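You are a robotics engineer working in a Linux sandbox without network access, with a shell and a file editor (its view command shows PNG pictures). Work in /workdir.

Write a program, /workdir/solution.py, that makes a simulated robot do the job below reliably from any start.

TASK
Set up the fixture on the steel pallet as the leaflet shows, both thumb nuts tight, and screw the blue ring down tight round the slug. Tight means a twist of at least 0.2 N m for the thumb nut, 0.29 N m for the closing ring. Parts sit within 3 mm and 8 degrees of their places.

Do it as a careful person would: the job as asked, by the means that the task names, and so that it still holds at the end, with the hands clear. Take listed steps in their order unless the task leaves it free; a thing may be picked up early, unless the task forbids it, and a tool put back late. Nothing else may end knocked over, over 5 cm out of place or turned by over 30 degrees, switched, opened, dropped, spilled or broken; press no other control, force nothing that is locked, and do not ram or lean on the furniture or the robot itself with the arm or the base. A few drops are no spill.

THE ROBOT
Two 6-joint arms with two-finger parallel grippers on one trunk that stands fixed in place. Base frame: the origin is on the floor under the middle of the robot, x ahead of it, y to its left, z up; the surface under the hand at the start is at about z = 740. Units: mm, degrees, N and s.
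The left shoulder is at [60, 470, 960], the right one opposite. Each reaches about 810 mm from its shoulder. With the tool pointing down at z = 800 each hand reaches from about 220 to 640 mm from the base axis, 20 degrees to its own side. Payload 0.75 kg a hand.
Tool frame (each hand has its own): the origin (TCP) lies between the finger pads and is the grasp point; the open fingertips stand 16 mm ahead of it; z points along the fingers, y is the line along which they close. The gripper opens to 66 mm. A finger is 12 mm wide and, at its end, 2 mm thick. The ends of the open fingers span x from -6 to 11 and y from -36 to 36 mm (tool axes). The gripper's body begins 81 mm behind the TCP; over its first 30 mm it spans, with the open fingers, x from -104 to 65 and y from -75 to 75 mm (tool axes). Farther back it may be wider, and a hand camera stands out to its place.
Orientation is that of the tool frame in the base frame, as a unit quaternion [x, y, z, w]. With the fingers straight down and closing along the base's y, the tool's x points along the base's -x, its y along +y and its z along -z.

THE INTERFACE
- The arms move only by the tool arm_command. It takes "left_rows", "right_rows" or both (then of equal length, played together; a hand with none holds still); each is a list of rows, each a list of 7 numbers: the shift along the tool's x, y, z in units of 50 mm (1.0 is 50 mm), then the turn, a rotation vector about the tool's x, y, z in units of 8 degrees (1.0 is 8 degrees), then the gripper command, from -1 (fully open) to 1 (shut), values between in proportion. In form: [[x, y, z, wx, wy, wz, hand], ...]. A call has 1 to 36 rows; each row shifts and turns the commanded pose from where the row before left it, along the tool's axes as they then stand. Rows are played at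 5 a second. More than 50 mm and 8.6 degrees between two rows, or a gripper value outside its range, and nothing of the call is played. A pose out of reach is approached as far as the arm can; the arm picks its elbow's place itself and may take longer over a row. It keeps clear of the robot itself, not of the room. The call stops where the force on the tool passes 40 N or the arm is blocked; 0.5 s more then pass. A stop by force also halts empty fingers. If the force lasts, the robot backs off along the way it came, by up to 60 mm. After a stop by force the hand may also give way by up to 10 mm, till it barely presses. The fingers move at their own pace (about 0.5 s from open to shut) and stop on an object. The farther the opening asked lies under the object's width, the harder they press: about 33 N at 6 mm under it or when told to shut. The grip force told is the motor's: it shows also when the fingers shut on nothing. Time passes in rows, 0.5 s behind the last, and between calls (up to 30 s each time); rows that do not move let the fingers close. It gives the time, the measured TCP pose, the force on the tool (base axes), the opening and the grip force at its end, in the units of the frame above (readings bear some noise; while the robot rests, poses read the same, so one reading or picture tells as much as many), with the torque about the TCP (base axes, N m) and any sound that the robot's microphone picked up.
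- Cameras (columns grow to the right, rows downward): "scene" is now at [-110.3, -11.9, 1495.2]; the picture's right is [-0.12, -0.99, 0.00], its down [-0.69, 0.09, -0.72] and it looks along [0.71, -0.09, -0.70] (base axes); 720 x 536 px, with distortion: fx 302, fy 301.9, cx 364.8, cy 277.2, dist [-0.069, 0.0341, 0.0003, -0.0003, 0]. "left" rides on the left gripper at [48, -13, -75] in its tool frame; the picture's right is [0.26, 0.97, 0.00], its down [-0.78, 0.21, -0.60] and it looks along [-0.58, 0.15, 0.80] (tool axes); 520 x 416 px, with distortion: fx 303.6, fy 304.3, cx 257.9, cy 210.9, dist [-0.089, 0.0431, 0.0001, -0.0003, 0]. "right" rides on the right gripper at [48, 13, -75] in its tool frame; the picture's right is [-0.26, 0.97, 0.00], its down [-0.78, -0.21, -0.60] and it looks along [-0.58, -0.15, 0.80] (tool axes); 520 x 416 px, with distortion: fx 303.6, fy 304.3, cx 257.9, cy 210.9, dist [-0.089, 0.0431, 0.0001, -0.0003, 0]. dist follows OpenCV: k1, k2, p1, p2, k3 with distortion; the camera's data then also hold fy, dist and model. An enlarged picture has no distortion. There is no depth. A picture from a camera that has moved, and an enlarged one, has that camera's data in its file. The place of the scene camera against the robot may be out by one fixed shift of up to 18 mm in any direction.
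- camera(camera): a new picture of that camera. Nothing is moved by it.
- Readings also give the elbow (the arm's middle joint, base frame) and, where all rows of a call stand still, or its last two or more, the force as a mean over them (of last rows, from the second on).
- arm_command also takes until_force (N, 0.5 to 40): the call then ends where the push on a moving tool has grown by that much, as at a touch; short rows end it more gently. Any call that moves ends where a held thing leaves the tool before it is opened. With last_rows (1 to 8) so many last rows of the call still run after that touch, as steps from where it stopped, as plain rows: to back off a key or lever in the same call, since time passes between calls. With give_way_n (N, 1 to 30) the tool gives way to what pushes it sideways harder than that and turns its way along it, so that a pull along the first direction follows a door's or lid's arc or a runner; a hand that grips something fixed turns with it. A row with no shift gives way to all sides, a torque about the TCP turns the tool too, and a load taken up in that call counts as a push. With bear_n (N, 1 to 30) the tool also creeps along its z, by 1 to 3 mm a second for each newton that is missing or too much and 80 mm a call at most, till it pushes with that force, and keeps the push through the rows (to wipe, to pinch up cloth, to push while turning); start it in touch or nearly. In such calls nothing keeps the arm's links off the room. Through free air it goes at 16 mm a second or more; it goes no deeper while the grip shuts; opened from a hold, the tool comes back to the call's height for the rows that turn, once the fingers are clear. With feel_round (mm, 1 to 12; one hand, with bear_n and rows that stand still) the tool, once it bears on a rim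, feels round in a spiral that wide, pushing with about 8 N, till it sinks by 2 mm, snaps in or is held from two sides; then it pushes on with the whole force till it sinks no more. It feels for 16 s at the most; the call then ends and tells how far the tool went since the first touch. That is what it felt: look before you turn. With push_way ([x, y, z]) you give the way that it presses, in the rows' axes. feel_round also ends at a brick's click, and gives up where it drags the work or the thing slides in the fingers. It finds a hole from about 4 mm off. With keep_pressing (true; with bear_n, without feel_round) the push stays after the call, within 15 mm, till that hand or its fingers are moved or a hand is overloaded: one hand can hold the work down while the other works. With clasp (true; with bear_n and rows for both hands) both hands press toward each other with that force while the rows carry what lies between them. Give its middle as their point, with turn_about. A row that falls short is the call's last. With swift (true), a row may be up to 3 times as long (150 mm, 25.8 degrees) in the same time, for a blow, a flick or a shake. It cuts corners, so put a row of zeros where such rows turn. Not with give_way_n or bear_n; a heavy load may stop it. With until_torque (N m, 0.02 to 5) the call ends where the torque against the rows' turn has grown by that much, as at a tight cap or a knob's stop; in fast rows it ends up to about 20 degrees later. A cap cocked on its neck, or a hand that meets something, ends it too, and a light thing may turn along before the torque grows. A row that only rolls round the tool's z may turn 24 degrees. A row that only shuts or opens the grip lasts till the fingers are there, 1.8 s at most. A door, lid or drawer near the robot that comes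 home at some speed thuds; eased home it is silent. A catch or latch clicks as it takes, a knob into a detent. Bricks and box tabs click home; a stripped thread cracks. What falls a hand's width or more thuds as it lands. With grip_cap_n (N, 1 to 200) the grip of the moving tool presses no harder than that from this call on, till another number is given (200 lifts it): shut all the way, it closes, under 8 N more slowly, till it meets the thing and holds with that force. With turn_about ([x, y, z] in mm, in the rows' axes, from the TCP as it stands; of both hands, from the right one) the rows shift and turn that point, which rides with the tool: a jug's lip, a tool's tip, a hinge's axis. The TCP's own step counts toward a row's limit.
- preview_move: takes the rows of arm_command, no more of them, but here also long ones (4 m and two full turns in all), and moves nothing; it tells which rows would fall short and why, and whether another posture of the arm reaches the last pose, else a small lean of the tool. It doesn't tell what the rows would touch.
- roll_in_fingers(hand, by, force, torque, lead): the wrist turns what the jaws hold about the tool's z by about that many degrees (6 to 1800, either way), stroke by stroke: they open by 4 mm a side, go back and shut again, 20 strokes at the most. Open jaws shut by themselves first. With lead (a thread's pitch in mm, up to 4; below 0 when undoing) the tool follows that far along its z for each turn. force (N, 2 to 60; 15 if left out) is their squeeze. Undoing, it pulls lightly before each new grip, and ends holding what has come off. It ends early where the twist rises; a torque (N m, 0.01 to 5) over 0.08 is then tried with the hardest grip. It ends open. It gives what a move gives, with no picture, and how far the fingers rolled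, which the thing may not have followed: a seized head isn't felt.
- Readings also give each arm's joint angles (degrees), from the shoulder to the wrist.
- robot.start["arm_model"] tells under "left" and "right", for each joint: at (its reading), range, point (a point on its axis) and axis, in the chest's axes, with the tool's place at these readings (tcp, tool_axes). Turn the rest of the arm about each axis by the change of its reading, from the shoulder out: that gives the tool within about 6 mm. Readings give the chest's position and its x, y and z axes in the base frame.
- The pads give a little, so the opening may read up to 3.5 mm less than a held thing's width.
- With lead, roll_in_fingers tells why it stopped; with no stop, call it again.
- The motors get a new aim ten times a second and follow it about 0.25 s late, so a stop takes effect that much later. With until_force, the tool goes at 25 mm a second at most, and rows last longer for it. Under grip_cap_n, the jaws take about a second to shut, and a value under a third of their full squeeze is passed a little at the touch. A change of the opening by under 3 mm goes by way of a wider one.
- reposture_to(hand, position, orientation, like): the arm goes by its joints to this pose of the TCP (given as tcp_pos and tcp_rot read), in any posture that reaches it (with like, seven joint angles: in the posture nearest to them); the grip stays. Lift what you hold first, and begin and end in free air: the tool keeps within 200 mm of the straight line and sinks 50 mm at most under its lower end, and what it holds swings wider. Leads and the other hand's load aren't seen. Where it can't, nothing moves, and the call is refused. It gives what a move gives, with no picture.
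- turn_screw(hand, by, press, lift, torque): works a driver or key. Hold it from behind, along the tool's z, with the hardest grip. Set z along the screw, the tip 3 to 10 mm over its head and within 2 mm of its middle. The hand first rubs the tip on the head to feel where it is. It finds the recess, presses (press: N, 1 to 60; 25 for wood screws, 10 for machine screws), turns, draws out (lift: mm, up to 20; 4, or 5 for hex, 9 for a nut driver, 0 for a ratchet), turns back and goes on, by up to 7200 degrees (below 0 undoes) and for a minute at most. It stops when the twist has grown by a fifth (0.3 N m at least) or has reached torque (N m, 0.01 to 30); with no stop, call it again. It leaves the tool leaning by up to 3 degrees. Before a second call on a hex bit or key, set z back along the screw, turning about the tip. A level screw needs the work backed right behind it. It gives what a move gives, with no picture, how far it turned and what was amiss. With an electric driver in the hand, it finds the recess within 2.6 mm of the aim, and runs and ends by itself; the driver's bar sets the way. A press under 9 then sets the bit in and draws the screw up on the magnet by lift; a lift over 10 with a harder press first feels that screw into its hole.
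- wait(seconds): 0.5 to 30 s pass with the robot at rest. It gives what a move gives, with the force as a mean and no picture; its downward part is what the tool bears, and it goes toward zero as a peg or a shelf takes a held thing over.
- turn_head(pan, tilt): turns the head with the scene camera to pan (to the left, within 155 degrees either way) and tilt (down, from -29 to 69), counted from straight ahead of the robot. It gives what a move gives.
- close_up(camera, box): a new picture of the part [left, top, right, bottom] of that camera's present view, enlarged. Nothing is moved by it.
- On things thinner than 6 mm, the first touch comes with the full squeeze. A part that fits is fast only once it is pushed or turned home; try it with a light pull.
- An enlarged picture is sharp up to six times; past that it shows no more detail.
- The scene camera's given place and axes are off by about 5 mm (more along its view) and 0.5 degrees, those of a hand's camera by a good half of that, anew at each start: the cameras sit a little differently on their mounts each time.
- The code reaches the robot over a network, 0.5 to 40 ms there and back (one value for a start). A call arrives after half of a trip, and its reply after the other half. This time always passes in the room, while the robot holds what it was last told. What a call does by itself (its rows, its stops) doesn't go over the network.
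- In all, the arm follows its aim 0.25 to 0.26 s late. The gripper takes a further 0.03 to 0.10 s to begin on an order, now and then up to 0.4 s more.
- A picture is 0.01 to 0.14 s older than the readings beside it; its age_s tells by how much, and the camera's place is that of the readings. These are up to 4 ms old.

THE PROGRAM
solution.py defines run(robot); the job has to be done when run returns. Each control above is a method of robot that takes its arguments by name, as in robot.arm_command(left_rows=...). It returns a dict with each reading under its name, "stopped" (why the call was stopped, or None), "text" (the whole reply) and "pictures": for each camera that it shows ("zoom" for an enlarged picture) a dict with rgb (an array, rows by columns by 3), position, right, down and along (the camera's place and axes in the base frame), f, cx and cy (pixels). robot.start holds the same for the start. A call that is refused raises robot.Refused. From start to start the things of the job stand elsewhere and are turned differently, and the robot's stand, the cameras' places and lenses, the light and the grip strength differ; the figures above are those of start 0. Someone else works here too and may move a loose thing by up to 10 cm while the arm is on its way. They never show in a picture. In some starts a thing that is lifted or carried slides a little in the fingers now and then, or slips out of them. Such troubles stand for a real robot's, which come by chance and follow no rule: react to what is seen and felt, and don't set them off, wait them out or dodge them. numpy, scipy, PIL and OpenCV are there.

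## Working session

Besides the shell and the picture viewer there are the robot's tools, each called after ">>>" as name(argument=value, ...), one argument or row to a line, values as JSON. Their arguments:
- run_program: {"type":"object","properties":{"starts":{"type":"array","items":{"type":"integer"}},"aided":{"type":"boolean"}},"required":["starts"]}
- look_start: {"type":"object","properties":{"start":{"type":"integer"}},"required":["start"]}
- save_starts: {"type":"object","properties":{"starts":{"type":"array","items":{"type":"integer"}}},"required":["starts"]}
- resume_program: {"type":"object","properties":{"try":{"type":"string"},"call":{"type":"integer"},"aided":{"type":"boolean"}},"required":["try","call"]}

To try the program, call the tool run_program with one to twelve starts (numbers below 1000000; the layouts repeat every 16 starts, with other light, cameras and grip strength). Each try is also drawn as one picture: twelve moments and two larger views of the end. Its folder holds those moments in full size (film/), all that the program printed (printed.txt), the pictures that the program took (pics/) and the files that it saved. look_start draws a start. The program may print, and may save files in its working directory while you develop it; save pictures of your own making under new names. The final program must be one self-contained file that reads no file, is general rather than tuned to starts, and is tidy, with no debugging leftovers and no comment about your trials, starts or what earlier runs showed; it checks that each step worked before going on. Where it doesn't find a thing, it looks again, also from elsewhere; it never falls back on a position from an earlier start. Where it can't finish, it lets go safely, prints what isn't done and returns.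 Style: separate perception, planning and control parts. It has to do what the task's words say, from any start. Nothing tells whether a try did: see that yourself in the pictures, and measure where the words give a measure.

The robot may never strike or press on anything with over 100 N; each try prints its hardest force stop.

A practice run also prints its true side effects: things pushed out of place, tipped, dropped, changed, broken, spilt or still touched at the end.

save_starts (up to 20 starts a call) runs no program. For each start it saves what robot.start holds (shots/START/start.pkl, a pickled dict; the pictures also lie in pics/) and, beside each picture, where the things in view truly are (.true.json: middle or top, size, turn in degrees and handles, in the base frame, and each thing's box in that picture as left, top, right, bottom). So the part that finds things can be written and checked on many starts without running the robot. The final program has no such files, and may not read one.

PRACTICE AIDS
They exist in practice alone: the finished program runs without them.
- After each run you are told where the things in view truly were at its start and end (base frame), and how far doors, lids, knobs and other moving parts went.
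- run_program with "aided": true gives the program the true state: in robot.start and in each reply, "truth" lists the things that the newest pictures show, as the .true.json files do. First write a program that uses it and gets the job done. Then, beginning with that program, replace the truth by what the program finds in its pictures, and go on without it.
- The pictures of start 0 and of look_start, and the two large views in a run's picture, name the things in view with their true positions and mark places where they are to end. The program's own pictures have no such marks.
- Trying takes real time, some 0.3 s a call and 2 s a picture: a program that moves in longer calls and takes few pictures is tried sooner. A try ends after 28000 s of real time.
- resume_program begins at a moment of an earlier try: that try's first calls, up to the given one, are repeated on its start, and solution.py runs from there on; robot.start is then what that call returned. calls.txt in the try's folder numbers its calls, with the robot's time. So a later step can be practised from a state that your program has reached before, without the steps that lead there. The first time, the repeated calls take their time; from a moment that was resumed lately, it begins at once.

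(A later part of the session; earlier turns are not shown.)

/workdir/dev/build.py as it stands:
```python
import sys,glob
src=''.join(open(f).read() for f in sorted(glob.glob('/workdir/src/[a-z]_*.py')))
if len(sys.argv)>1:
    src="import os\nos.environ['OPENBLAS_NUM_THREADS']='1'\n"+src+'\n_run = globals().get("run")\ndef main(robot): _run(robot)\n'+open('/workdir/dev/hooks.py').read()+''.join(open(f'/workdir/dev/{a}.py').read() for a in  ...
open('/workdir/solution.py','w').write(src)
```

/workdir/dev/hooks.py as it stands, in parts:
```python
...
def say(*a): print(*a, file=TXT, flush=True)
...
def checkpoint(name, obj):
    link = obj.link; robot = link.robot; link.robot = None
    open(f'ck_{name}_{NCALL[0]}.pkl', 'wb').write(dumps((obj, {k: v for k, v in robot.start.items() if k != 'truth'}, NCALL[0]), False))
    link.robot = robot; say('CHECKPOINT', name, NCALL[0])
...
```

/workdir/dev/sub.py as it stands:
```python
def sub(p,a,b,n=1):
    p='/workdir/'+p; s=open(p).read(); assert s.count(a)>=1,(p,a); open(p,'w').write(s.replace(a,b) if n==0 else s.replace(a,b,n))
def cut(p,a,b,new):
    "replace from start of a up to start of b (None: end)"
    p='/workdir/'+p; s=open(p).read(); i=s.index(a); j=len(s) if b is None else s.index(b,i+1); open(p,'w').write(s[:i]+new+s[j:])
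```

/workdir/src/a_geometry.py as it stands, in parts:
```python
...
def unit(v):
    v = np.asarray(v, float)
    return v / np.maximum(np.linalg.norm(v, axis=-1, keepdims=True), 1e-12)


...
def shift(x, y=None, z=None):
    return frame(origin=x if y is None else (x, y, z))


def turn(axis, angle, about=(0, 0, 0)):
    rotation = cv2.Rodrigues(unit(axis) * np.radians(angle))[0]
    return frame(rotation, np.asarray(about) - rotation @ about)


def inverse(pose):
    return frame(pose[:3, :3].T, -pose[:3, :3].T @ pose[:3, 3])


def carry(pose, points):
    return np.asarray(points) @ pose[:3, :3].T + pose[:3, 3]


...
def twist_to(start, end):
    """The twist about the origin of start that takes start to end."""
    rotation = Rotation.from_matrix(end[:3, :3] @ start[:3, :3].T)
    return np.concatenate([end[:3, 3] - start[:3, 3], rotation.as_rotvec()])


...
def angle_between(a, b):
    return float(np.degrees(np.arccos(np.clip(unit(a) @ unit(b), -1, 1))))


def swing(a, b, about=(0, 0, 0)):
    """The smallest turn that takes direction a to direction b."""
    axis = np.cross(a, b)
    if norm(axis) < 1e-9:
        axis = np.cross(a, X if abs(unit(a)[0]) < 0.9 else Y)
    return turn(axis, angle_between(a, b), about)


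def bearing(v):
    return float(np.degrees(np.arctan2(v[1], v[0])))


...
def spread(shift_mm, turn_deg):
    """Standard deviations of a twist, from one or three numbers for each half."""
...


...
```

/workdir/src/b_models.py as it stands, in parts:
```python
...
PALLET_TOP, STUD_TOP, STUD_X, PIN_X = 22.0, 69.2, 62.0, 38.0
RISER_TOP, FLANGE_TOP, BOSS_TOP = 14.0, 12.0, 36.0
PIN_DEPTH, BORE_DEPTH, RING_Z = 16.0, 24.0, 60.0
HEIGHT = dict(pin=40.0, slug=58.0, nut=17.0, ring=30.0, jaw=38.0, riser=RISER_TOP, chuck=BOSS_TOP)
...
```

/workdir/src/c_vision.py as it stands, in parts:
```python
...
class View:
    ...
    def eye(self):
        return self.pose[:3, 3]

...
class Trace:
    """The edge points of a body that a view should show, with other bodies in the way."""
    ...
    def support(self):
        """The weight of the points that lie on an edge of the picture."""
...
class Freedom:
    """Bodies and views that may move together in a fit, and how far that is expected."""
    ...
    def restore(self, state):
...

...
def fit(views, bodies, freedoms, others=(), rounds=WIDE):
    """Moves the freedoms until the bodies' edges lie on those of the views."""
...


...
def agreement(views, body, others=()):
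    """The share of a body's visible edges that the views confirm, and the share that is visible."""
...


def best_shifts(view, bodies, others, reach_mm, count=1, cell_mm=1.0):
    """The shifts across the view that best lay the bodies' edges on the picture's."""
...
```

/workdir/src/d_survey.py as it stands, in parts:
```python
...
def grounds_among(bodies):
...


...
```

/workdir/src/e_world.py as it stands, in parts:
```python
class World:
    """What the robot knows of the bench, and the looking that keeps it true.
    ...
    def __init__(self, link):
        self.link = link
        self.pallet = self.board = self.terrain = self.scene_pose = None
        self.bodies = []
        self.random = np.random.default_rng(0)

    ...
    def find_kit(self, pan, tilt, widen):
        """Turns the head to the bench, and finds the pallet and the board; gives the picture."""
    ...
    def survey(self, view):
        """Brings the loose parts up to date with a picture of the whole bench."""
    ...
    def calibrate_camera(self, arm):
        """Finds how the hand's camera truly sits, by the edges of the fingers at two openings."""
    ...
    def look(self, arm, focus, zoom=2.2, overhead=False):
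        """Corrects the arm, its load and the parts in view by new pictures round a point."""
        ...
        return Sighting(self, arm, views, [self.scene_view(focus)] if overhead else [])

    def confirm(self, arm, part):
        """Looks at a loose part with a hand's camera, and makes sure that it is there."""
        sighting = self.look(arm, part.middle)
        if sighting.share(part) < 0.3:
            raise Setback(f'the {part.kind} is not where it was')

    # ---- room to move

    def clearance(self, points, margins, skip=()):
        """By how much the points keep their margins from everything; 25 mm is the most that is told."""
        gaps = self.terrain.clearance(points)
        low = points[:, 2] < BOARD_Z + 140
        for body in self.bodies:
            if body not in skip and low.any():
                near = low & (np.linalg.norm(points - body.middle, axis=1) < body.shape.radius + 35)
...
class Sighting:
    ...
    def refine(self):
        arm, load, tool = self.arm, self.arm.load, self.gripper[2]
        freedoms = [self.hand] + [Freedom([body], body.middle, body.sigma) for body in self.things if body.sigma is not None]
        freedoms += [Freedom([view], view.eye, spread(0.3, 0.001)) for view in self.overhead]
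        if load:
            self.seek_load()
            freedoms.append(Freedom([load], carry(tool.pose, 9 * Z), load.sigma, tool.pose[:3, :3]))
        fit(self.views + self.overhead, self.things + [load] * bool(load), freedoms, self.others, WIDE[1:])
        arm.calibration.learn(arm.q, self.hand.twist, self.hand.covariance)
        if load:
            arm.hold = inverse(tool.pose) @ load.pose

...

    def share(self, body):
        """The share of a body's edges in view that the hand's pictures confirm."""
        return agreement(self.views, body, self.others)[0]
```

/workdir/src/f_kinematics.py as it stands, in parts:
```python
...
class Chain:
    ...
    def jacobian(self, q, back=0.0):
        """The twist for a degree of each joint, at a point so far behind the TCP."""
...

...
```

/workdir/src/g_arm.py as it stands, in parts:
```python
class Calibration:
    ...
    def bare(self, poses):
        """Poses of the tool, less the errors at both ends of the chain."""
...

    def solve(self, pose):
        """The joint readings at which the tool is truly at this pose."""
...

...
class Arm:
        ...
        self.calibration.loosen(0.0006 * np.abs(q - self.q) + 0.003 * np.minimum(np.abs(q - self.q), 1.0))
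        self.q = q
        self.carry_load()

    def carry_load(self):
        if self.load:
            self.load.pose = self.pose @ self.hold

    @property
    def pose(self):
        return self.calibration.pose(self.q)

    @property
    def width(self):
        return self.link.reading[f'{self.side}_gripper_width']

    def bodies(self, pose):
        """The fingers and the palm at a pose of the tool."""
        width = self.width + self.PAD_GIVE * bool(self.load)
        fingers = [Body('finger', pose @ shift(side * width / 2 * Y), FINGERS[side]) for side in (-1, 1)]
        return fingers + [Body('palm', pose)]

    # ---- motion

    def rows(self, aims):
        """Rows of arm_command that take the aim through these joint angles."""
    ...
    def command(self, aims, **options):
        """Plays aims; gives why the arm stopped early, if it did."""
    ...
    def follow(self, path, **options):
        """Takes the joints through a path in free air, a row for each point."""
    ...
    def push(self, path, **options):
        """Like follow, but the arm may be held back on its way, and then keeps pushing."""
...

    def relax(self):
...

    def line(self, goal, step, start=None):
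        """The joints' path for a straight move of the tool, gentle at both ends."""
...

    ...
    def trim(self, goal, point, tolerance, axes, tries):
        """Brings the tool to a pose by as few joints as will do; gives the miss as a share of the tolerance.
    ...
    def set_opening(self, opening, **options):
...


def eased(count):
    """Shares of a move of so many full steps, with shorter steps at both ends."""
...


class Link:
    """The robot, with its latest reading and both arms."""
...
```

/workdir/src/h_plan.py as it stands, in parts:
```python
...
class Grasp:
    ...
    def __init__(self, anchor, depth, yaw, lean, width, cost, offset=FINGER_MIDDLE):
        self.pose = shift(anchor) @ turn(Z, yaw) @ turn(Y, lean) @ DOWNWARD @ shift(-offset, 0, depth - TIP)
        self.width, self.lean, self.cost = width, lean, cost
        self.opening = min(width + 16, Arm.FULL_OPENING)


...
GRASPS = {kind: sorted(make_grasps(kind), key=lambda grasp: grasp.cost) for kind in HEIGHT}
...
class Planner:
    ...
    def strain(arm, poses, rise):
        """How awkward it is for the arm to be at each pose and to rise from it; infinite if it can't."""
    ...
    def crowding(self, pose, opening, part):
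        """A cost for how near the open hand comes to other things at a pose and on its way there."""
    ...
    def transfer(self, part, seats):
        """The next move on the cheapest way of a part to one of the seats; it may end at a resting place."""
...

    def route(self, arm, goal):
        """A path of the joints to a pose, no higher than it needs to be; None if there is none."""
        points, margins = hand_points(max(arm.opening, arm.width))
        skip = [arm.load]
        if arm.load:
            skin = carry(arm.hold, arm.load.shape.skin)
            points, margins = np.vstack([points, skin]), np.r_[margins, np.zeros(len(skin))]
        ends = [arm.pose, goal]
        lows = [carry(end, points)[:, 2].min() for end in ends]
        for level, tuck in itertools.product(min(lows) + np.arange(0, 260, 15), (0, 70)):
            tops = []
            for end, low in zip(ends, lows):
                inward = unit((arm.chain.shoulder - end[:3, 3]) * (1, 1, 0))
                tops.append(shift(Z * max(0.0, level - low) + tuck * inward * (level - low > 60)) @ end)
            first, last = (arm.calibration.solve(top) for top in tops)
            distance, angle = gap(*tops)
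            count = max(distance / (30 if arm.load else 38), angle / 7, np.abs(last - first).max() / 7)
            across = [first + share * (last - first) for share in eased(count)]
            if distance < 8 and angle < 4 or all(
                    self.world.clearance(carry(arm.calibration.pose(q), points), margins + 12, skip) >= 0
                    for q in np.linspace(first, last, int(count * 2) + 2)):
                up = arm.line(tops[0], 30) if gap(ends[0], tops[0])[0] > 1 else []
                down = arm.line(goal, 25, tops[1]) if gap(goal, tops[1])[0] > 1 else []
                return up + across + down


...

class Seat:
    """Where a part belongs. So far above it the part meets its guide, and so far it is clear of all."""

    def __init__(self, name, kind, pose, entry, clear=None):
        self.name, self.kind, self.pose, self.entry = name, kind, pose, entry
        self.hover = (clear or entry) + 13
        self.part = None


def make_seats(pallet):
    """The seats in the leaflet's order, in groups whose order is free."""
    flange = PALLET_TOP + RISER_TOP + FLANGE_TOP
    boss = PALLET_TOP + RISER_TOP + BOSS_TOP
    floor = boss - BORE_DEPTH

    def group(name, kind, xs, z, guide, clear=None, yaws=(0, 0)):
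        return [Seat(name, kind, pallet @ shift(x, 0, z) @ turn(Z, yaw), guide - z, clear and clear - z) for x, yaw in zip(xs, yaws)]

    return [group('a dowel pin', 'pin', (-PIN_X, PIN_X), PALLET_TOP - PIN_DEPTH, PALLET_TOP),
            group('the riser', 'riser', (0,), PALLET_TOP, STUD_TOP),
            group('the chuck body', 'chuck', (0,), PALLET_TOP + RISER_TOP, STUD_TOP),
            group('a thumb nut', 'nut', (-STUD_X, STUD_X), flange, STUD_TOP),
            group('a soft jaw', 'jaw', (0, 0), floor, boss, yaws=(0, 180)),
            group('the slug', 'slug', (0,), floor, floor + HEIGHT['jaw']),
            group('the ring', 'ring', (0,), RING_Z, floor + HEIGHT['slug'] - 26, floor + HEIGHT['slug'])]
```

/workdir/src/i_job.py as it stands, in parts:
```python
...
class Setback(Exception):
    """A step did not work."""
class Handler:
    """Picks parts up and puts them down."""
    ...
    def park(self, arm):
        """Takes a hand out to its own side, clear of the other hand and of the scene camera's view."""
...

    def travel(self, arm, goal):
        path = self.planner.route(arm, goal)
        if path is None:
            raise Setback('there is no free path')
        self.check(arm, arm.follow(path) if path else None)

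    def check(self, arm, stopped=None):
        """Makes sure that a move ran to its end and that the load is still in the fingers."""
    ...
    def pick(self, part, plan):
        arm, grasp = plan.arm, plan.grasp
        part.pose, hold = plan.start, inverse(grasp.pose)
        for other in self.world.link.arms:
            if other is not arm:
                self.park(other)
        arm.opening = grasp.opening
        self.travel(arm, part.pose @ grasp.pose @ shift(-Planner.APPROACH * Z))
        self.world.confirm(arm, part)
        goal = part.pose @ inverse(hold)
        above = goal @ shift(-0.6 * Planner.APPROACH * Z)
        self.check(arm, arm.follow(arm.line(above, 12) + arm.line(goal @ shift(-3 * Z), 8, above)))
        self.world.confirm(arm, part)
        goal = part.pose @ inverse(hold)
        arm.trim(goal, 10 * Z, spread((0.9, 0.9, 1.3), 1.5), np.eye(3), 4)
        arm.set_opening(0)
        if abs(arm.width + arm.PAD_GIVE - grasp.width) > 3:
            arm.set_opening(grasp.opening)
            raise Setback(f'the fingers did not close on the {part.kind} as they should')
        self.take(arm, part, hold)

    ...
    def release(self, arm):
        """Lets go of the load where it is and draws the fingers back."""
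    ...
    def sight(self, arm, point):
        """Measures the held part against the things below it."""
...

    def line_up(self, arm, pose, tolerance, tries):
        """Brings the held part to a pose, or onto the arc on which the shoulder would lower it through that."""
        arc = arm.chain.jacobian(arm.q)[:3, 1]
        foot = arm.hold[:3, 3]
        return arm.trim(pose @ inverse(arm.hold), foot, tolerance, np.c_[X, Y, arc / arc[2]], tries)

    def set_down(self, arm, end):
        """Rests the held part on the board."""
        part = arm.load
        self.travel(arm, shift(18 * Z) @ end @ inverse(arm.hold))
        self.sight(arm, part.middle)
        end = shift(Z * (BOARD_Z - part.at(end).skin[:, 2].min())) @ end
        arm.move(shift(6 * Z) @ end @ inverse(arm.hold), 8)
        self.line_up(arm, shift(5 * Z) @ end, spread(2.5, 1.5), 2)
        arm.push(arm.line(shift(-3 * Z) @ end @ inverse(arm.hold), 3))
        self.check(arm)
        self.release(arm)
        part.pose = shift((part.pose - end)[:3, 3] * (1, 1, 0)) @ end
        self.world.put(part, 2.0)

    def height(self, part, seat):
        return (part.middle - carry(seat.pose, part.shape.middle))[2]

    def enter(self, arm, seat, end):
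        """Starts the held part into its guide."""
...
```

```bash
cd /workdir/dev; python3 - <<'E'
from sub import *
# ---- seats relative to the pallet
cut('src/h_plan.py','class Seat:',None,'''class Seat:
    """Where a part belongs on the pallet, and the heights over the pallet's foot on its way there.

    The part's foot is clear of everything at top, meets its guide at entry, and slides freely down to
    rest. From there a threaded part is screwed down till it takes a twist, in N m.
    """

    def __init__(self, name, kind, pallet, place, entry, top=None, rest=None, twist=None):
        z = place[2, 3]
        self.name, self.kind, self.pallet, self.place, self.twist = name, kind, pallet, place, twist
        self.entry, self.hover, self.rest = entry - z, (top or entry) + 13 - z, (rest or z) - z
        self.part, self.tight = None, twist is None

    @property
    def pose(self):
        return self.pallet.pose @ self.place

    def height(self, part):
        """How far a part is above the seat."""
        return (part.middle - carry(self.pose, part.shape.middle))[2]


def make_seats(pallet):
    """The seats in the leaflet's order, in groups within which the order is free."""
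    chuck = PALLET_TOP + RISER_TOP
    flange, boss = chuck + FLANGE_TOP, chuck + BOSS_TOP
    floor = boss - BORE_DEPTH
    slug_top = floor + HEIGHT['slug']
    return [
        [Seat('a dowel pin', 'pin', pallet, shift(x, 0, PALLET_TOP - PIN_DEPTH), PALLET_TOP) for x in (-PIN_X, PIN_X)],
        [Seat('the riser', 'riser', pallet, shift(PALLET_TOP * Z), STUD_TOP)],
        [Seat('the chuck body', 'chuck', pallet, shift(chuck * Z), STUD_TOP)],
        [Seat('a thumb nut', 'nut', pallet, shift(x, 0, flange), STUD_TOP, rest=flange + 7.5, twist=0.2)
         for x in (-STUD_X, STUD_X)],
        [Seat('a soft jaw', 'jaw', pallet, shift(floor * Z) @ turn(Z, yaw), boss) for yaw in (0, 180)],
        [Seat('the slug', 'slug', pallet, shift(floor * Z), floor + HEIGHT['jaw'])],
        [Seat('the ring', 'ring', pallet, shift(RING_Z * Z), slug_top - 26, top=slug_top, rest=RING_Z + 6, twist=0.29)]]
''')
sub('src/h_plan.py','''    def route(self, arm, goal):''','''    def strokes(self, part):
        """The arm, the grasp and the poses of an upright part through which one stroke turns it farthest."""
        poses = np.array([part.pose @ turn(Z, yaw) for yaw in range(0, 360, 5)])
        best = (0, None, None, None)
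        for grasp, arm in itertools.product(GRASPS[part.kind], self.world.link.arms):
            if abs(grasp.lean) <= 20 and grasp.depth > 6:
                tools = poses @ grasp.pose
                rolls = arm.chain.solve(arm.calibration.bare(tools))[:, 5]
                able = np.isfinite(self.strain(arm, tools, 12)) & (np.abs(rolls) < 153)
                order = np.array([k for k in np.argsort(rolls) if able[k]], int)
                run = max(np.split(order, np.flatnonzero(np.diff(rolls[order]) > 9) + 1), key=len)
                merit = len(run) / (1 + abs(grasp.lean) / 15)
                if merit > best[0] and all(np.isfinite(self.crowding(tool, grasp.width + 9, part)) for tool in tools[run[::4]]):
                    best = (merit, arm, grasp, poses[run])
        return best[1:]

    def route(self, arm, goal):''')
sub('src/h_plan.py',"self.width, self.lean, self.cost = width, lean, cost","self.width, self.lean, self.depth, self.cost = width, lean, depth, cost")
# ---- world
sub('src/e_world.py','''    @property
    def grounds(self):
        return grounds_among(self.bodies)
''','''    @property
    def fixture(self):
        """The pallet with all that has been fitted to it."""
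        return [self.pallet] + [body for body in self.bodies if body.kind in self.KIT and not body.loose]
''')
cut('src/e_world.py','    def confirm(','    # ---- room','''    def confirm(self, arm, part):
        """Looks at a loose part with a hand's camera, and makes sure that it is there."""
        sighting = self.look(arm, part.middle)
        if sighting.share(part) < 0.68 or part.sigma[3] > 0.01:
            sighting.seek(part, sighting.nearby(part))
        if sighting.share(part) < 0.45:
            self.bodies.remove(part)
            self.refuted.append(part)
            raise Setback(f'the {part.kind} is not where it was')

''')
sub('src/e_world.py',"        self.bodies = []\n","        self.bodies, self.refuted = [], []\n")
sub('src/e_world.py','''        freedoms += [Freedom([view], view.eye, spread(0.3, 0.001)) for view in self.overhead]
''','''        for view in self.overhead:
            freedoms.append(Freedom([view], view.eye, spread(0.3, 0.001)))
            freedoms.append(Freedom(self.world.fixture, self.world.pallet.middle, spread((0.4, 0.4, 0.001), (0.001, 0.001, 0.2))))
''')
sub('src/e_world.py','''    def share(self, body):''','''    def nearby(self, part):
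        """Poses that a loose part may have instead of the one noted."""
        view, poses = self.views[0], []
        way = unit(part.middle - view.eye)
        for _, move in best_shifts(view, [part], self.others, 25, 4, 1.5):
            poses.append(shift(move - way * move[2] / min(way[2], -0.3)) @ part.pose)
        if part.sigma[3] > 0.01:
            angle = 280 / part.shape.radius
            poses += [turn(axis, sign * angle, carry(pose, part.shape.middle)) @ pose
                      for pose in poses[:2] for axis in (X, Y) for sign in (-1, 1)]
        return poses

    def seek(self, part, poses):
        """Gives a part the best of some poses, each fitted to the pictures."""
        views, start = self.views + self.overhead, part.pose

        def merit():
            return sum(Trace(view, part, self.others).support() for view in views) * agreement(views, part, self.others)[0]

        best = (1.1 * merit(), start)
        for part.pose in poses:
            fit(views, [part], [Freedom([part], part.middle, part.sigma)], self.others)
            best = max(best, (merit(), part.pose), key=lambda entry: entry[0])
        part.pose = best[1]

    def share(self, body):''')
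cut('src/i_job.py','    def height(self, part, seat):',None,'''    def enter(self, arm, seat, spin):
        """Starts the held part into its guide; spin is the turn that it is to have in its seat."""
        part = arm.load

        def tool(height):
            return shift(height * Z) @ seat.pose @ spin @ inverse(arm.hold)

        self.travel(arm, tool(seat.hover))
        self.sight(arm, part.pose[:3, 3] - 5 * Z)
        for attempt in range(5):
            self.check(arm, arm.move(tool(seat.entry + 4.5), 7))
            self.sight(arm, part.pose[:3, 3])
            yaw = 0.4 if part.kind in ('riser', 'chuck') else 1.5
            miss = self.line_up(arm, shift(seat.entry * Z) @ seat.pose @ spin, 3.2, spread((0.45, 0.45, 1.5), (1.0, 1.0, yaw)), 8)
            start = seat.height(part)
            dip = arm.dip(seat.height(part) - seat.entry + 1.5)
            stopped = arm.push([(arm.q + dip) / 2, dip, dip] + arm.line(tool(seat.entry - 6.5), 2.5, arm.calibration.pose(dip)))
            if not stopped and seat.height(part) > seat.entry - 4 and arm.force[2] < 6:
                stopped = arm.push(arm.line(tool(seat.entry - 9), 3))
            say('   enter', part.kind, f'miss {miss:.1f} from {start - seat.entry:.1f} to {seat.height(part) - seat.entry:.1f}', twist_to(seat.pose, part.pose)[:2], arm.force)
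            self.check(arm, stopped)
            if seat.height(part) < seat.entry - 4:
                return
            arm.relax()
            arm.move(tool(seat.entry + 9), 7)
        raise Setback(f'{seat.name} does not go in')

    def sink(self, arm, seat, spin):
        """Lowers a started part till it rests."""
        part = arm.load
        for beyond in (2, 5, 8):
            goal = shift((seat.rest - beyond) * Z) @ seat.pose @ spin
            arm.push(arm.line(goal @ inverse(arm.hold), 5), until_force=14)
            say('   sink', part.kind, f'{seat.height(part):.1f}', twist_to(seat.pose, part.pose)[:2], arm.force)
            self.check(arm)
            if seat.height(part) < seat.rest + 1.2:
                return

    def gauge(self, arm, seat, part):
        """Measures how high a part that was let go sits in its guide."""
        part.sigma = spread((0.5, 0.5, 2.5), 1.5)
        sighting = self.world.look(arm, part.middle, overhead=True)
        if sighting.share(part) < 0.68 or abs(seat.height(part) - seat.rest) > 2:
            upright = swing(part.axis, Z, part.middle) @ part.pose
            lowest = shift(seat.pose[:3, 3] - upright[:3, 3]) @ upright
            sighting.seek(part, [shift(height * Z) @ lowest for height in np.arange(0, seat.entry + 3, 3.5)])
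        if sighting.share(part) < 0.4:
            self.world.bodies.remove(part)
            raise Setback(f'{seat.name} is not where it was put')
        say('   gauge', f'{seat.height(part):.1f}', twist_to(seat.pose, part.pose)[:2], f'{angle_between(part.axis, Z):.1f}', f'{sighting.share(part):.2f}')
        return seat.height(part)

    # ---- screwing

    def screw_down(self, seat):
        """Runs a nut or the ring down stroke by stroke with a light grip, then tightens it."""
        part = seat.part
        arm, grasp, poses = self.planner.strokes(part)
        if arm is None:
            raise Setback(f'no hand can turn {seat.name}')
        sweep, opening = 5.0 * (len(poses) - 1), min(grasp.width + 10, arm.FULL_OPENING)
        first = inverse(part.pose) @ poses[0] @ grasp.pose
        say('SCREW', seat.name, arm.side, grasp.lean, sweep)
        self.make_way(arm)
        arm.opening = opening
        self.travel(arm, part.pose @ first @ shift(-30 * Z))
        self.gauge(arm, seat, part)
        self.check(arm, arm.move(part.pose @ first, 8))
        unseen = 0.0
        for stroke in range(int(4500 / sweep) + 1):
            if stroke == 0 or unseen > 500:
                self.gauge(arm, seat, part)
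                unseen = 0.0
            arm.trim(part.pose @ first, 10 * Z, spread((0.8, 0.8, 1.8), (1.0, 1.0, 5)), np.eye(3), 4)
            arm.set_opening(0, grip_cap_n=15)
            if abs(arm.width + arm.PAD_GIVE - grasp.width) > 3:
                raise Setback(f'the fingers did not close on {seat.name} as they should')
            start = arm.pose
            stopped = arm.push(self.arc(arm, part, grasp, sweep, 1.5), until_torque=0.15)
            say('   stroke', stroke, f'{arm.q[5]:.0f}', arm.pose[:3, 3] - part.pose[:3, 3], arm.force, f'{arm.twist:.2f}', bool(stopped))
            tight = stopped and self.tighten(arm, part, grasp, 1.3 * seat.twist + 0.18)
            arm.relax()
            arm.set_opening(opening, grip_cap_n=200)
            if tight:
                self.check(arm, arm.move(arm.pose @ shift(-32 * Z), 10))
                return self.gauge(arm, seat, part)
            turned = (bearing(start[:3, 1]) - bearing(arm.pose[:3, 1]) + 20) % 360 - 20
            arm.follow(self.arc(arm, part, grasp, -turned))
            unseen += turned
        raise Setback(f'{seat.name} does not get tight')

    @staticmethod
    def arc(arm, part, grasp, angle, press=0.0):
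        """The joints' path that takes the hand clockwise round a part, leaning on it by so many mm."""
        if grasp.lean == 0:
            return [arm.dip(press) + np.eye(6)[5] * share * angle for share in eased(abs(angle) / 22)]
        return [arm.calibration.solve(shift(-press * Z) @ turn(Z, -share * angle, part.middle) @ arm.pose)
                for share in eased(abs(angle) / 6)]

    def tighten(self, arm, part, grasp, twist):
        """Turns on in small steps with the full grip; tells whether the part then bore the twist."""
        arm.set_opening(0, grip_cap_n=200)
        start, pose, angle, held = arm.aim - arm.q, arm.pose, 0.0, 0
        first = arm.calibration.solve(pose) - start
        while angle < 28 and held < 2:
            angle += np.clip((twist - arm.twist) / 0.09, 0.4, 3.0)
            aim = arm.calibration.solve(turn(Z, -angle, part.middle) @ pose) + start
            self.check(arm, arm.command([arm.aim + np.eye(6)[5] * (aim - arm.aim) if grasp.lean == 0 else aim]))
            held = held + 1 if arm.twist > twist else 0
            say(f'      tighten {angle:.1f} {arm.twist:.2f}', arm.force)
        return held == 2


class Job:
    """The steps of the leaflet, each checked before the next begins."""

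    def __init__(self, robot):
        self.link = Link(robot)
        self.world = World(self.link)
        self.handler = Handler(self.world)
        self.groups = []

    def begin(self):
        for arm in self.link.arms:
            self.world.calibrate_camera(arm)
            self.handler.park(arm)
        self.world.survey(self.world.find_kit(3, 52, 1.0))
        self.groups = make_seats(self.world.pallet)

    def advance(self, seats):
        """Brings one part to one of the empty seats, or a step nearer to it."""
        handler, kind = self.handler, seats[0].kind
        parts = [body for body in self.world.bodies if body.loose and body.kind == kind]
        plan, part = min(((handler.planner.transfer(part, seats), part) for part in parts), key=lambda entry: entry[0].cost)
        if plan.arm is None:
            raise Setback(f'no hand can take the {kind}')
        say('PLAN', kind, plan.arm.side, f'cost {plan.cost:.2f} lean {plan.grasp.lean} seat {plan.seat}', part.middle, plan.end[:3, 3])
        arm = plan.arm
        if plan.seat is None:
            handler.pick(part, plan)
            return handler.set_down(arm, plan.end)
        seat = seats[plan.seat]
        spin = inverse(seat.pose) @ plan.end
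        handler.pick(part, plan)
        handler.enter(arm, seat, spin)
        handler.sink(arm, seat, spin)
        handler.release(arm)
        handler.gauge(arm, seat, part)
        seat.part, part.loose, part.sigma = part, False, spread(0.2, 0.3)
''')
cut('src/i_job.py','    def line_up(','    def set_down','''    def line_up(self, arm, pose, gap_mm, tolerance, tries):
        """Brings the held part over a pose, on the arc along which the shoulder would lower it there."""
        arc = arm.chain.jacobian(arm.q)[:3, 1]
        arc = arc / arc[2]
        return arm.trim(shift(gap_mm * arc) @ pose @ inverse(arm.hold), arm.hold[:3, 3], tolerance, np.c_[X, Y, arc], tries)

''')
sub('src/i_job.py',"self.line_up(arm, shift(5 * Z) @ end, spread(2.5, 1.5), 2)","self.line_up(arm, end, 5, spread(2.5, 1.5), 2)")
sub('src/i_job.py',"""        for other in self.world.link.arms:
            if other is not arm:
                self.park(other)
""","        self.make_way(arm)\n")
sub('src/i_job.py',"    def travel(","""    def make_way(self, arm):
        for other in self.world.link.arms:
            if other is not arm:
                self.park(other)

    def travel(""")
sub('src/i_job.py',"        first = arm.calibration.solve(pose) - start\n","")
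sub('src/g_arm.py',"    def bodies(self, pose):",'''    @property
    def force(self):
        return np.array(self.link.reading[f'{self.side}_contact_force'])

    @property
    def twist(self):
        """The torque against a clockwise turn about the vertical."""
        return self.link.reading[f'{self.side}_torque'][2]

    def bodies(self, pose):''')
E
cd ..; cat > dev/e9.py <<'E'

def tr(robot, name):
    r = robot.camera(camera='scene'); return [(t['centre'], t['yaw'], t['tilt'], t['foot_top_z']) for t in r['truth'] if name in t['name']]
def main(robot):
    job = restore('/workdir/runs/015_start3/ck_nut_266.pkl', robot); w = job.world; h = job.handler; w.refuted = []
    arm, part, seat, end = job.x
    old = job.groups; job.groups = make_seats(w.pallet)
    for a, b in zip(sum(old, []), sum(job.groups, [])): b.part = a.part
    class G: lean = 0
    say(h.tighten(arm, part, G, 0.44)); arm.relax(); arm.set_opening(36); arm.move(arm.pose @ shift(-32 * Z), 10)
    seat = job.groups[3][old[3].index(seat)]; h.gauge(arm, seat, part); seat.part = part; part.loose = False
    for seats in job.groups[4:]:
        while (free := [s for s in seats if not s.part]):
            job.advance(free); h.park(job.link.arms[0]); h.park(job.link.arms[1]); say(tr(robot, seats[0].kind)); checkpoint(seats[0].kind, job)
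E
python3 dev/build.py e9
```

```text
(no output)
```

>>> resume_program(
  try="015_start3",
  call=266,
  aided=true,
)

```text
start 3: the program ran to its end; ended at 579 s after 183 calls; force stops 0; side effects: none; picture: runs/016_start3/film.png
truly, at the start (base frame, mm): dowel pin middle [308.0, 190.0, 778.0], turned 180.0 degrees; dowel pin middle [443.0, -64.0, 778.0], turned 172.0 degrees; riser plate middle [409.0, 323.0, 765.0], turned -99.0 degrees; chuck body middle [555.0, 125.0, 776.0], turned -80.0 degrees; soft jaw middle [400.0, -85.0, 777.0], turned -90.0 degrees; soft jaw middle [400.0, -160.0, 777.0], turned -90.0 degrees; slim aluminium slug middle [295.0, 109.0, 787.0], turned -136.0 degrees; thumb nut middle [536.0, -202.0, 766.0], turned 107.0 degrees; thumb nut middle [452.0, -105.0, 766.0], turned 51.0 degrees; closing ring middle [294.0, 3.0, 773.0], turned -180.0 degrees; steel pallet middle [400.0, 50.0, 792.0], turned -90.0 degrees; fixture kit board middle [410.0, 50.0, 759.0], turned -90.0 degrees; knurled collet nut middle [490.0, 430.0, 752.0], turned 90.0 degrees; white banded end mill middle [509.0, 499.0, 781.0], turned -90.0 degrees; knurled collet nut middle [556.0, 430.0, 752.0], turned 90.0 degrees
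truly, at the end (base frame, mm): dowel pin middle [400.0, 11.0, 784.0], turned 135.0 degrees; dowel pin middle [400.0, 87.0, 784.0], turned -171.0 degrees; riser plate middle [401.0, 49.0, 787.0], turned 90.0 degrees; chuck body middle [401.0, 49.0, 812.0], turned -90.0 degrees; soft jaw middle [412.0, 49.0, 825.0], turned -90.0 degrees; slim aluminium slug middle [402.0, 48.0, 835.0], turned -122.0 degrees; thumb nut middle [536.0, -202.0, 766.0], turned 107.0 degrees; thumb nut middle [400.0, -12.0, 815.0], turned -47.0 degrees; closing ring middle [401.0, 49.0, 839.0], turned -166.0 degrees; white banded end mill middle [509.0, 499.0, 781.0], turned -90.0 degrees; knurled collet nut middle [490.0, 430.0, 752.0], turned 90.0 degrees; yellow collet middle [509.0, 551.0, 760.0], turned -90.0 degrees; yellow banded spot drill middle [557.0, 499.0, 781.0], turned -90.0 degrees; knurled collet nut middle [556.0, 430.0, 752.0], turned 90.0 degrees; blue collet middle [557.0, 551.0, 760.0], turned -90.0 degrees; red banded ball mill middle [605.0, 499.0, 781.0], turned -90.0 degrees
real 419 cpu 34
```

```bash
cd /workdir; cat runs/016*/log.txt | grep -v 'camera {' | cut -c1-300
```

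```text
      tighten 3.0 0.05 [-4.7 -5.  -4.7]
      tighten 6.0 0.05 [-3.9 -4.9 -5.1]
      tighten 9.0 0.04 [-4.2 -6.6 -5.6]
      tighten 12.0 0.08 [-5.2 -8.6 -5.7]
      tighten 15.0 0.08 [-3.7 -6.1 -4.8]
      tighten 18.0 0.05 [-3.7 -5.3 -4. ]
      tighten 21.0 0.06 [-4.5 -6.4 -5.5]
      tighten 24.0 0.05 [-1.3 -2.7 -2.4]
      tighten 27.0 0.04 [-1.5 -0.7 -1.8]
      tighten 30.0 0.06 [-0.4  0.5 -0.8]
False
   look1 c283 t353 r d [-0.3 -0.8 -0.2 -0.2  0.2  0.1] q0.78 nut0.69 pin0.86 0.8s
   gauge 0.4 [-0.05  0.06] 0.5 0.69
PLAN jaw right cost 3.13 lean 0 seat None [ 394.   -159.04  776.96] [313.56 -57.62 758.  ]
   look2 c286 t363 r d [-2.   1.  -0.8 -0.   0.   0.4] q0.84 jaw0.86 0.4s
   look3 c289 t367 r d [-0.2  0.4  0.4  0.  -0.   0. ] q0.85 jaw0.85 0.2s
   look4 c295 t374 r d [ 1.1  1.3  1.2  0.1 -0.1 -0. ] q0.84 jaw0.85 hold [ 0.5 -0.   0.2  0.   1.6  4. ] 0.7s
[([400.0, -85.0, 777.0], -90.0, 0, [758.0, 796.0]), ([326.0, -52.0, 777.0], -45.0, 0, [758.0, 796.0])]
CHECKPOINT jaw 302
PLAN jaw left cost 1.07 lean 5 seat 1 [320.54 -50.27 777.  ] [395.02  51.39 806.  ]
   look5 c305 t393 l d [-1.   0.1  1.  -0.3  0.5 -0.3] q0.81 jaw0.88 0.8s
   look6 c308 t396 l d [ 0.1 -0.1 -0.2 -0.   0.   0. ] q0.83 jaw0.92 0.3s
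   look7 c314 t404 l d [0.2 0.4 0.1 0.  0.  0.1] q0.79 pallet0.80 chuck0.83 jaw0.79 hold [-0.7  0.2  0.2  0.  -0.5  0.4] 0.8s
   look8 c318 t406 l d [-0.2  0.  -0.2  0.1  0.  -0. ] q0.78 chuck0.86 jaw0.81 hold [-0.1  0.   0.  -0.  -0.1 -0. ] 0.8s
   enter jaw miss 0.8 from 1.9 to -5.0 [ 0.1  -0.64] [ 7.3 -8.2 -1.7]
   sink jaw -0.5 [ 0.48 -0.15] [-0.2  0.3  5.6]
   look9 c333 t424 l d [-0.   0.1  0.   0.   0.   0. ] q0.78 pallet0.86 riser0.00 chuck0.86 jaw0.71 0.7s
   gauge -1.0 [ 0.43 -0.67] 0.6 0.71
[([400.0, -85.0, 777.0], -90.0, 0, [758.0, 796.0]), ([410.0, 49.0, 825.0], -90.0, 0, [806.0, 844.0])]
CHECKPOINT jaw 335
PLAN jaw right cost 3.44 lean 0 seat None [394.57 -83.56 776.58] [313.56 -57.62 758.  ]
   look10 c338 t435 r d [-0.6 -0.9 -0.7 -0.1  0.1  0.1] q0.86 jaw0.90 0.7s
   look11 c341 t438 r d [-0.1 -0.1  0.   0.   0.   0. ] q0.89 jaw0.89 0.4s
   look12 c347 t445 r d [ 0.4  0.7  0.8  0.2 -0.  -0.1] q0.83 jaw0.88 hold [-0.6 -0.1  0.  -0.1 -0.2 -0.1] 0.6s
[([326.0, -51.0, 777.0], -45.0, 0, [758.0, 796.0]), ([410.0, 49.0, 825.0], -90.0, 0, [806.0, 844.0])]
CHECKPOINT jaw 355
PLAN jaw left cost 1.24 lean -5 seat 0 [320.86 -49.3  777.  ] [395.02  51.38 806.  ]
   look13 c358 t465 l d [ 0.3 -0.5 -0.2 -0.  -0.1 -0.1] q0.70 jaw0.68 0.3s
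   look14 c361 t467 l d [ 0.   0.1  0.1  0.1 -0.  -0. ] q0.70 jaw0.70 0.2s
   look15 c369 t480 l d [-0.   0.1 -0.3 -0.   0.   0.1] q0.82 pallet0.83 chuck0.87 jaw0.73 jaw0.80 hold [-0.1  0.7 -0.3 -0.9 -0.3  0.1] 0.6s
   look16 c373 t482 l d [-0.1  0.1 -0.1  0.  -0.  -0. ] q0.81 pallet0.84 chuck0.85 jaw0.86 jaw0.78 hold [-0.   0.2 -0.1 -0.3 -0.1 -0. ] 0.6s
   enter jaw miss 0.4 from 2.6 to -8.0 [ 0.5  -0.18] [ 1.7 -2.5  3.1]
   CALL 377 arm_command {'until_force': 14} | t: 489.3 / left joints allow a turn about the tool's z of: [230.0, -120.0] / stopped in row 5 (left hand): the force on the tool changed by as much as was asked; the commanded pose now lies on the row's line, as far along as the tool got
   sink jaw 9.7 [0.3  0.31] [-3.8  3.7 -1.2]
   CALL 378 arm_command {'until_force': 14} | t: 491.2 / left joints allow a turn about the tool's z of: [230.0, -120.0] / stopped in row 4 (left hand): the force on the tool changed by as much as was asked; the commanded pose now lies on the row's line, as far along as the tool got
   sink jaw 9.4 [0.21 0.92] [-0.3  1.   5. ]
   CALL 379 arm_command {'until_force': 14} | t: 493.0 / left joints allow a turn about the tool's z of: [230.0, -120.0] / stopped in row 5 (left hand): the force on the tool changed by as much as was asked; the commanded pose now lies on the row's line, as far along as the tool got
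   sink jaw 9.3 [1.06 0.5 ] [-4.2  4.2  0.7]
   look17 c385 t498 l d [ 0.  -0.2  0.  -0.  -0.  -0. ] q0.77 pallet0.81 chuck0.84 jaw0.82 jaw0.56 0.6s
   gauge -0.2 [0.2  0.35] 0.7 0.63
[([391.0, 50.0, 825.0], 90.0, 0, [806.0, 844.0]), ([410.0, 49.0, 825.0], -90.0, 0, [806.0, 844.0])]
CHECKPOINT jaw 387
PLAN slug left cost 0.10 lean 0 seat 0 [290.02 110.72 786.95] [394.96  51.5  806.  ]
   look18 c390 t507 l d [ 0.  -0.8  0.7 -0.   0.1  0.1] q0.73 slug0.72 0.6s
   look19 c393 t510 l d [ 0.1 -0.   0.  -0.   0.   0. ] q0.78 slug0.82 0.4s
   look20 c400 t518 l d [ 0.   0.3 -0.3 -0.   0.  -0. ] q0.78 chuck0.81 jaw0.75 jaw0.74 slug0.84 hold [ 0.7 -0.5 -0.4  0.9  0.7  0.2] 1.2s
   look21 c404 t521 l d [ 0.   0.2 -0.2  0.   0.  -0. ] q0.80 chuck0.81 jaw0.86 jaw0.76 slug0.82 hold [-0.  -0.  -0.1  0.  -0.1 -0. ] 0.9s
   enter slug miss 1.2 from 4.7 to -5.8 [ 0.84 -0.38] [ 0.  -1.2  0.7]
   sink slug 1.3 [ 0.94 -1.1 ] [ 1.4 -1.1  2.2]
   sink slug -0.0 [ 1.79 -1.57] [ 1.7 -1.6 13.5]
   look22 c416 t536 l d [-0.1  0.1 -0.2  0.  -0.  -0. ] q0.77 chuck0.81 slug0.69 jaw0.66 jaw0.52 0.9s
   gauge 0.8 [ 1.15 -1.17] 0.1 0.69
[([402.0, 49.0, 835.0], -122.0, 0, [806.0, 864.0])]
CHECKPOINT slug 418
PLAN ring left cost 0.00 lean 0 seat 0 [289.04   5.12 773.62] [395.02  51.29 818.  ]
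   look23 c421 t545 l d [ 0.3 -0.4  0.1 -0.  -0.  -0. ] q0.75 ring0.70 0.6s
   look24 c424 t548 l d [ 0.1 -0.1  0.   0.  -0.  -0. ] q0.73 ring0.74 0.4s
   look25 c432 t558 l d [-0.5 -0.  -0.4  0.1 -0.  -0. ] q0.75 slug0.61 jaw0.00 ring0.84 hold [-0.3 -0.  -0.2  0.3  0.5  0. ] 1.1s
   look26 c436 t562 l d [ 0.   0.1  0.1 -0.  -0.   0. ] q0.76 chuck0.85 slug0.83 ring0.82 hold [ 0.  -0.  -0.1  0.   0.1 -0. ] 0.8s
   enter ring miss 0.6 from 3.1 to -4.7 [ 1.13 -1.14] [ 0.8 -0.8  2. ]
   sink ring 6.6 [ 0.69 -1.03] [-0.2 -2.4  9.1]
   look27 c447 t574 l d [ 0.  -0.2  0.1 -0.  -0.1 -0. ] q0.74 chuck0.86 ring0.81 slug0.73 0.8s
   gauge 6.6 [ 0.41 -0.61] 0.4 0.81
[([401.0, 49.0, 839.0], -166.0, 0, [824.0, 854.0])]
CHECKPOINT ring 449
```

```bash
cd /workdir; ls; wc -l src/*.py dev/*.py
```

```text
dev
pics
runs
shots
solution.py
src
start0
tab.py
v
   260 src/a_geometry.py
   151 src/b_models.py
   290 src/c_vision.py
   326 src/d_survey.py
   245 src/e_world.py
    62 src/f_kinematics.py
   273 src/g_arm.py
   241 src/h_plan.py
   265 src/i_job.py
    18 dev/bev0.py
     5 dev/build.py
    47 dev/dimfit.py
    29 dev/e1.py
     8 dev/e2.py
    44 dev/e3.py
    31 dev/e4.py
    31 dev/e5.py
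    17 dev/e6.py
     8 dev/e7.py
    24 dev/e8.py
    14 dev/e9.py
    47 dev/explib.py
    79 dev/hooks.py
    52 dev/lib.py
     5 dev/looks.py
     9 dev/mont.py
    18 dev/plot.py
     5 dev/sub.py
    20 dev/t1.py
    17 dev/t10.py
    12 dev/t11.py
    18 dev/t12.py
    16 dev/t13.py
     6 dev/t14.py
    12 dev/t15.py
    15 dev/t16.py
    13 dev/t17.py
    14 dev/t18.py
    15 dev/t2.py
    19 dev/t3.py
    33 dev/t4.py
    48 dev/t5.py
    19 dev/t6.py
    28 dev/t7.py
     7 dev/t8.py
    24 dev/t9.py
  2940 total
```

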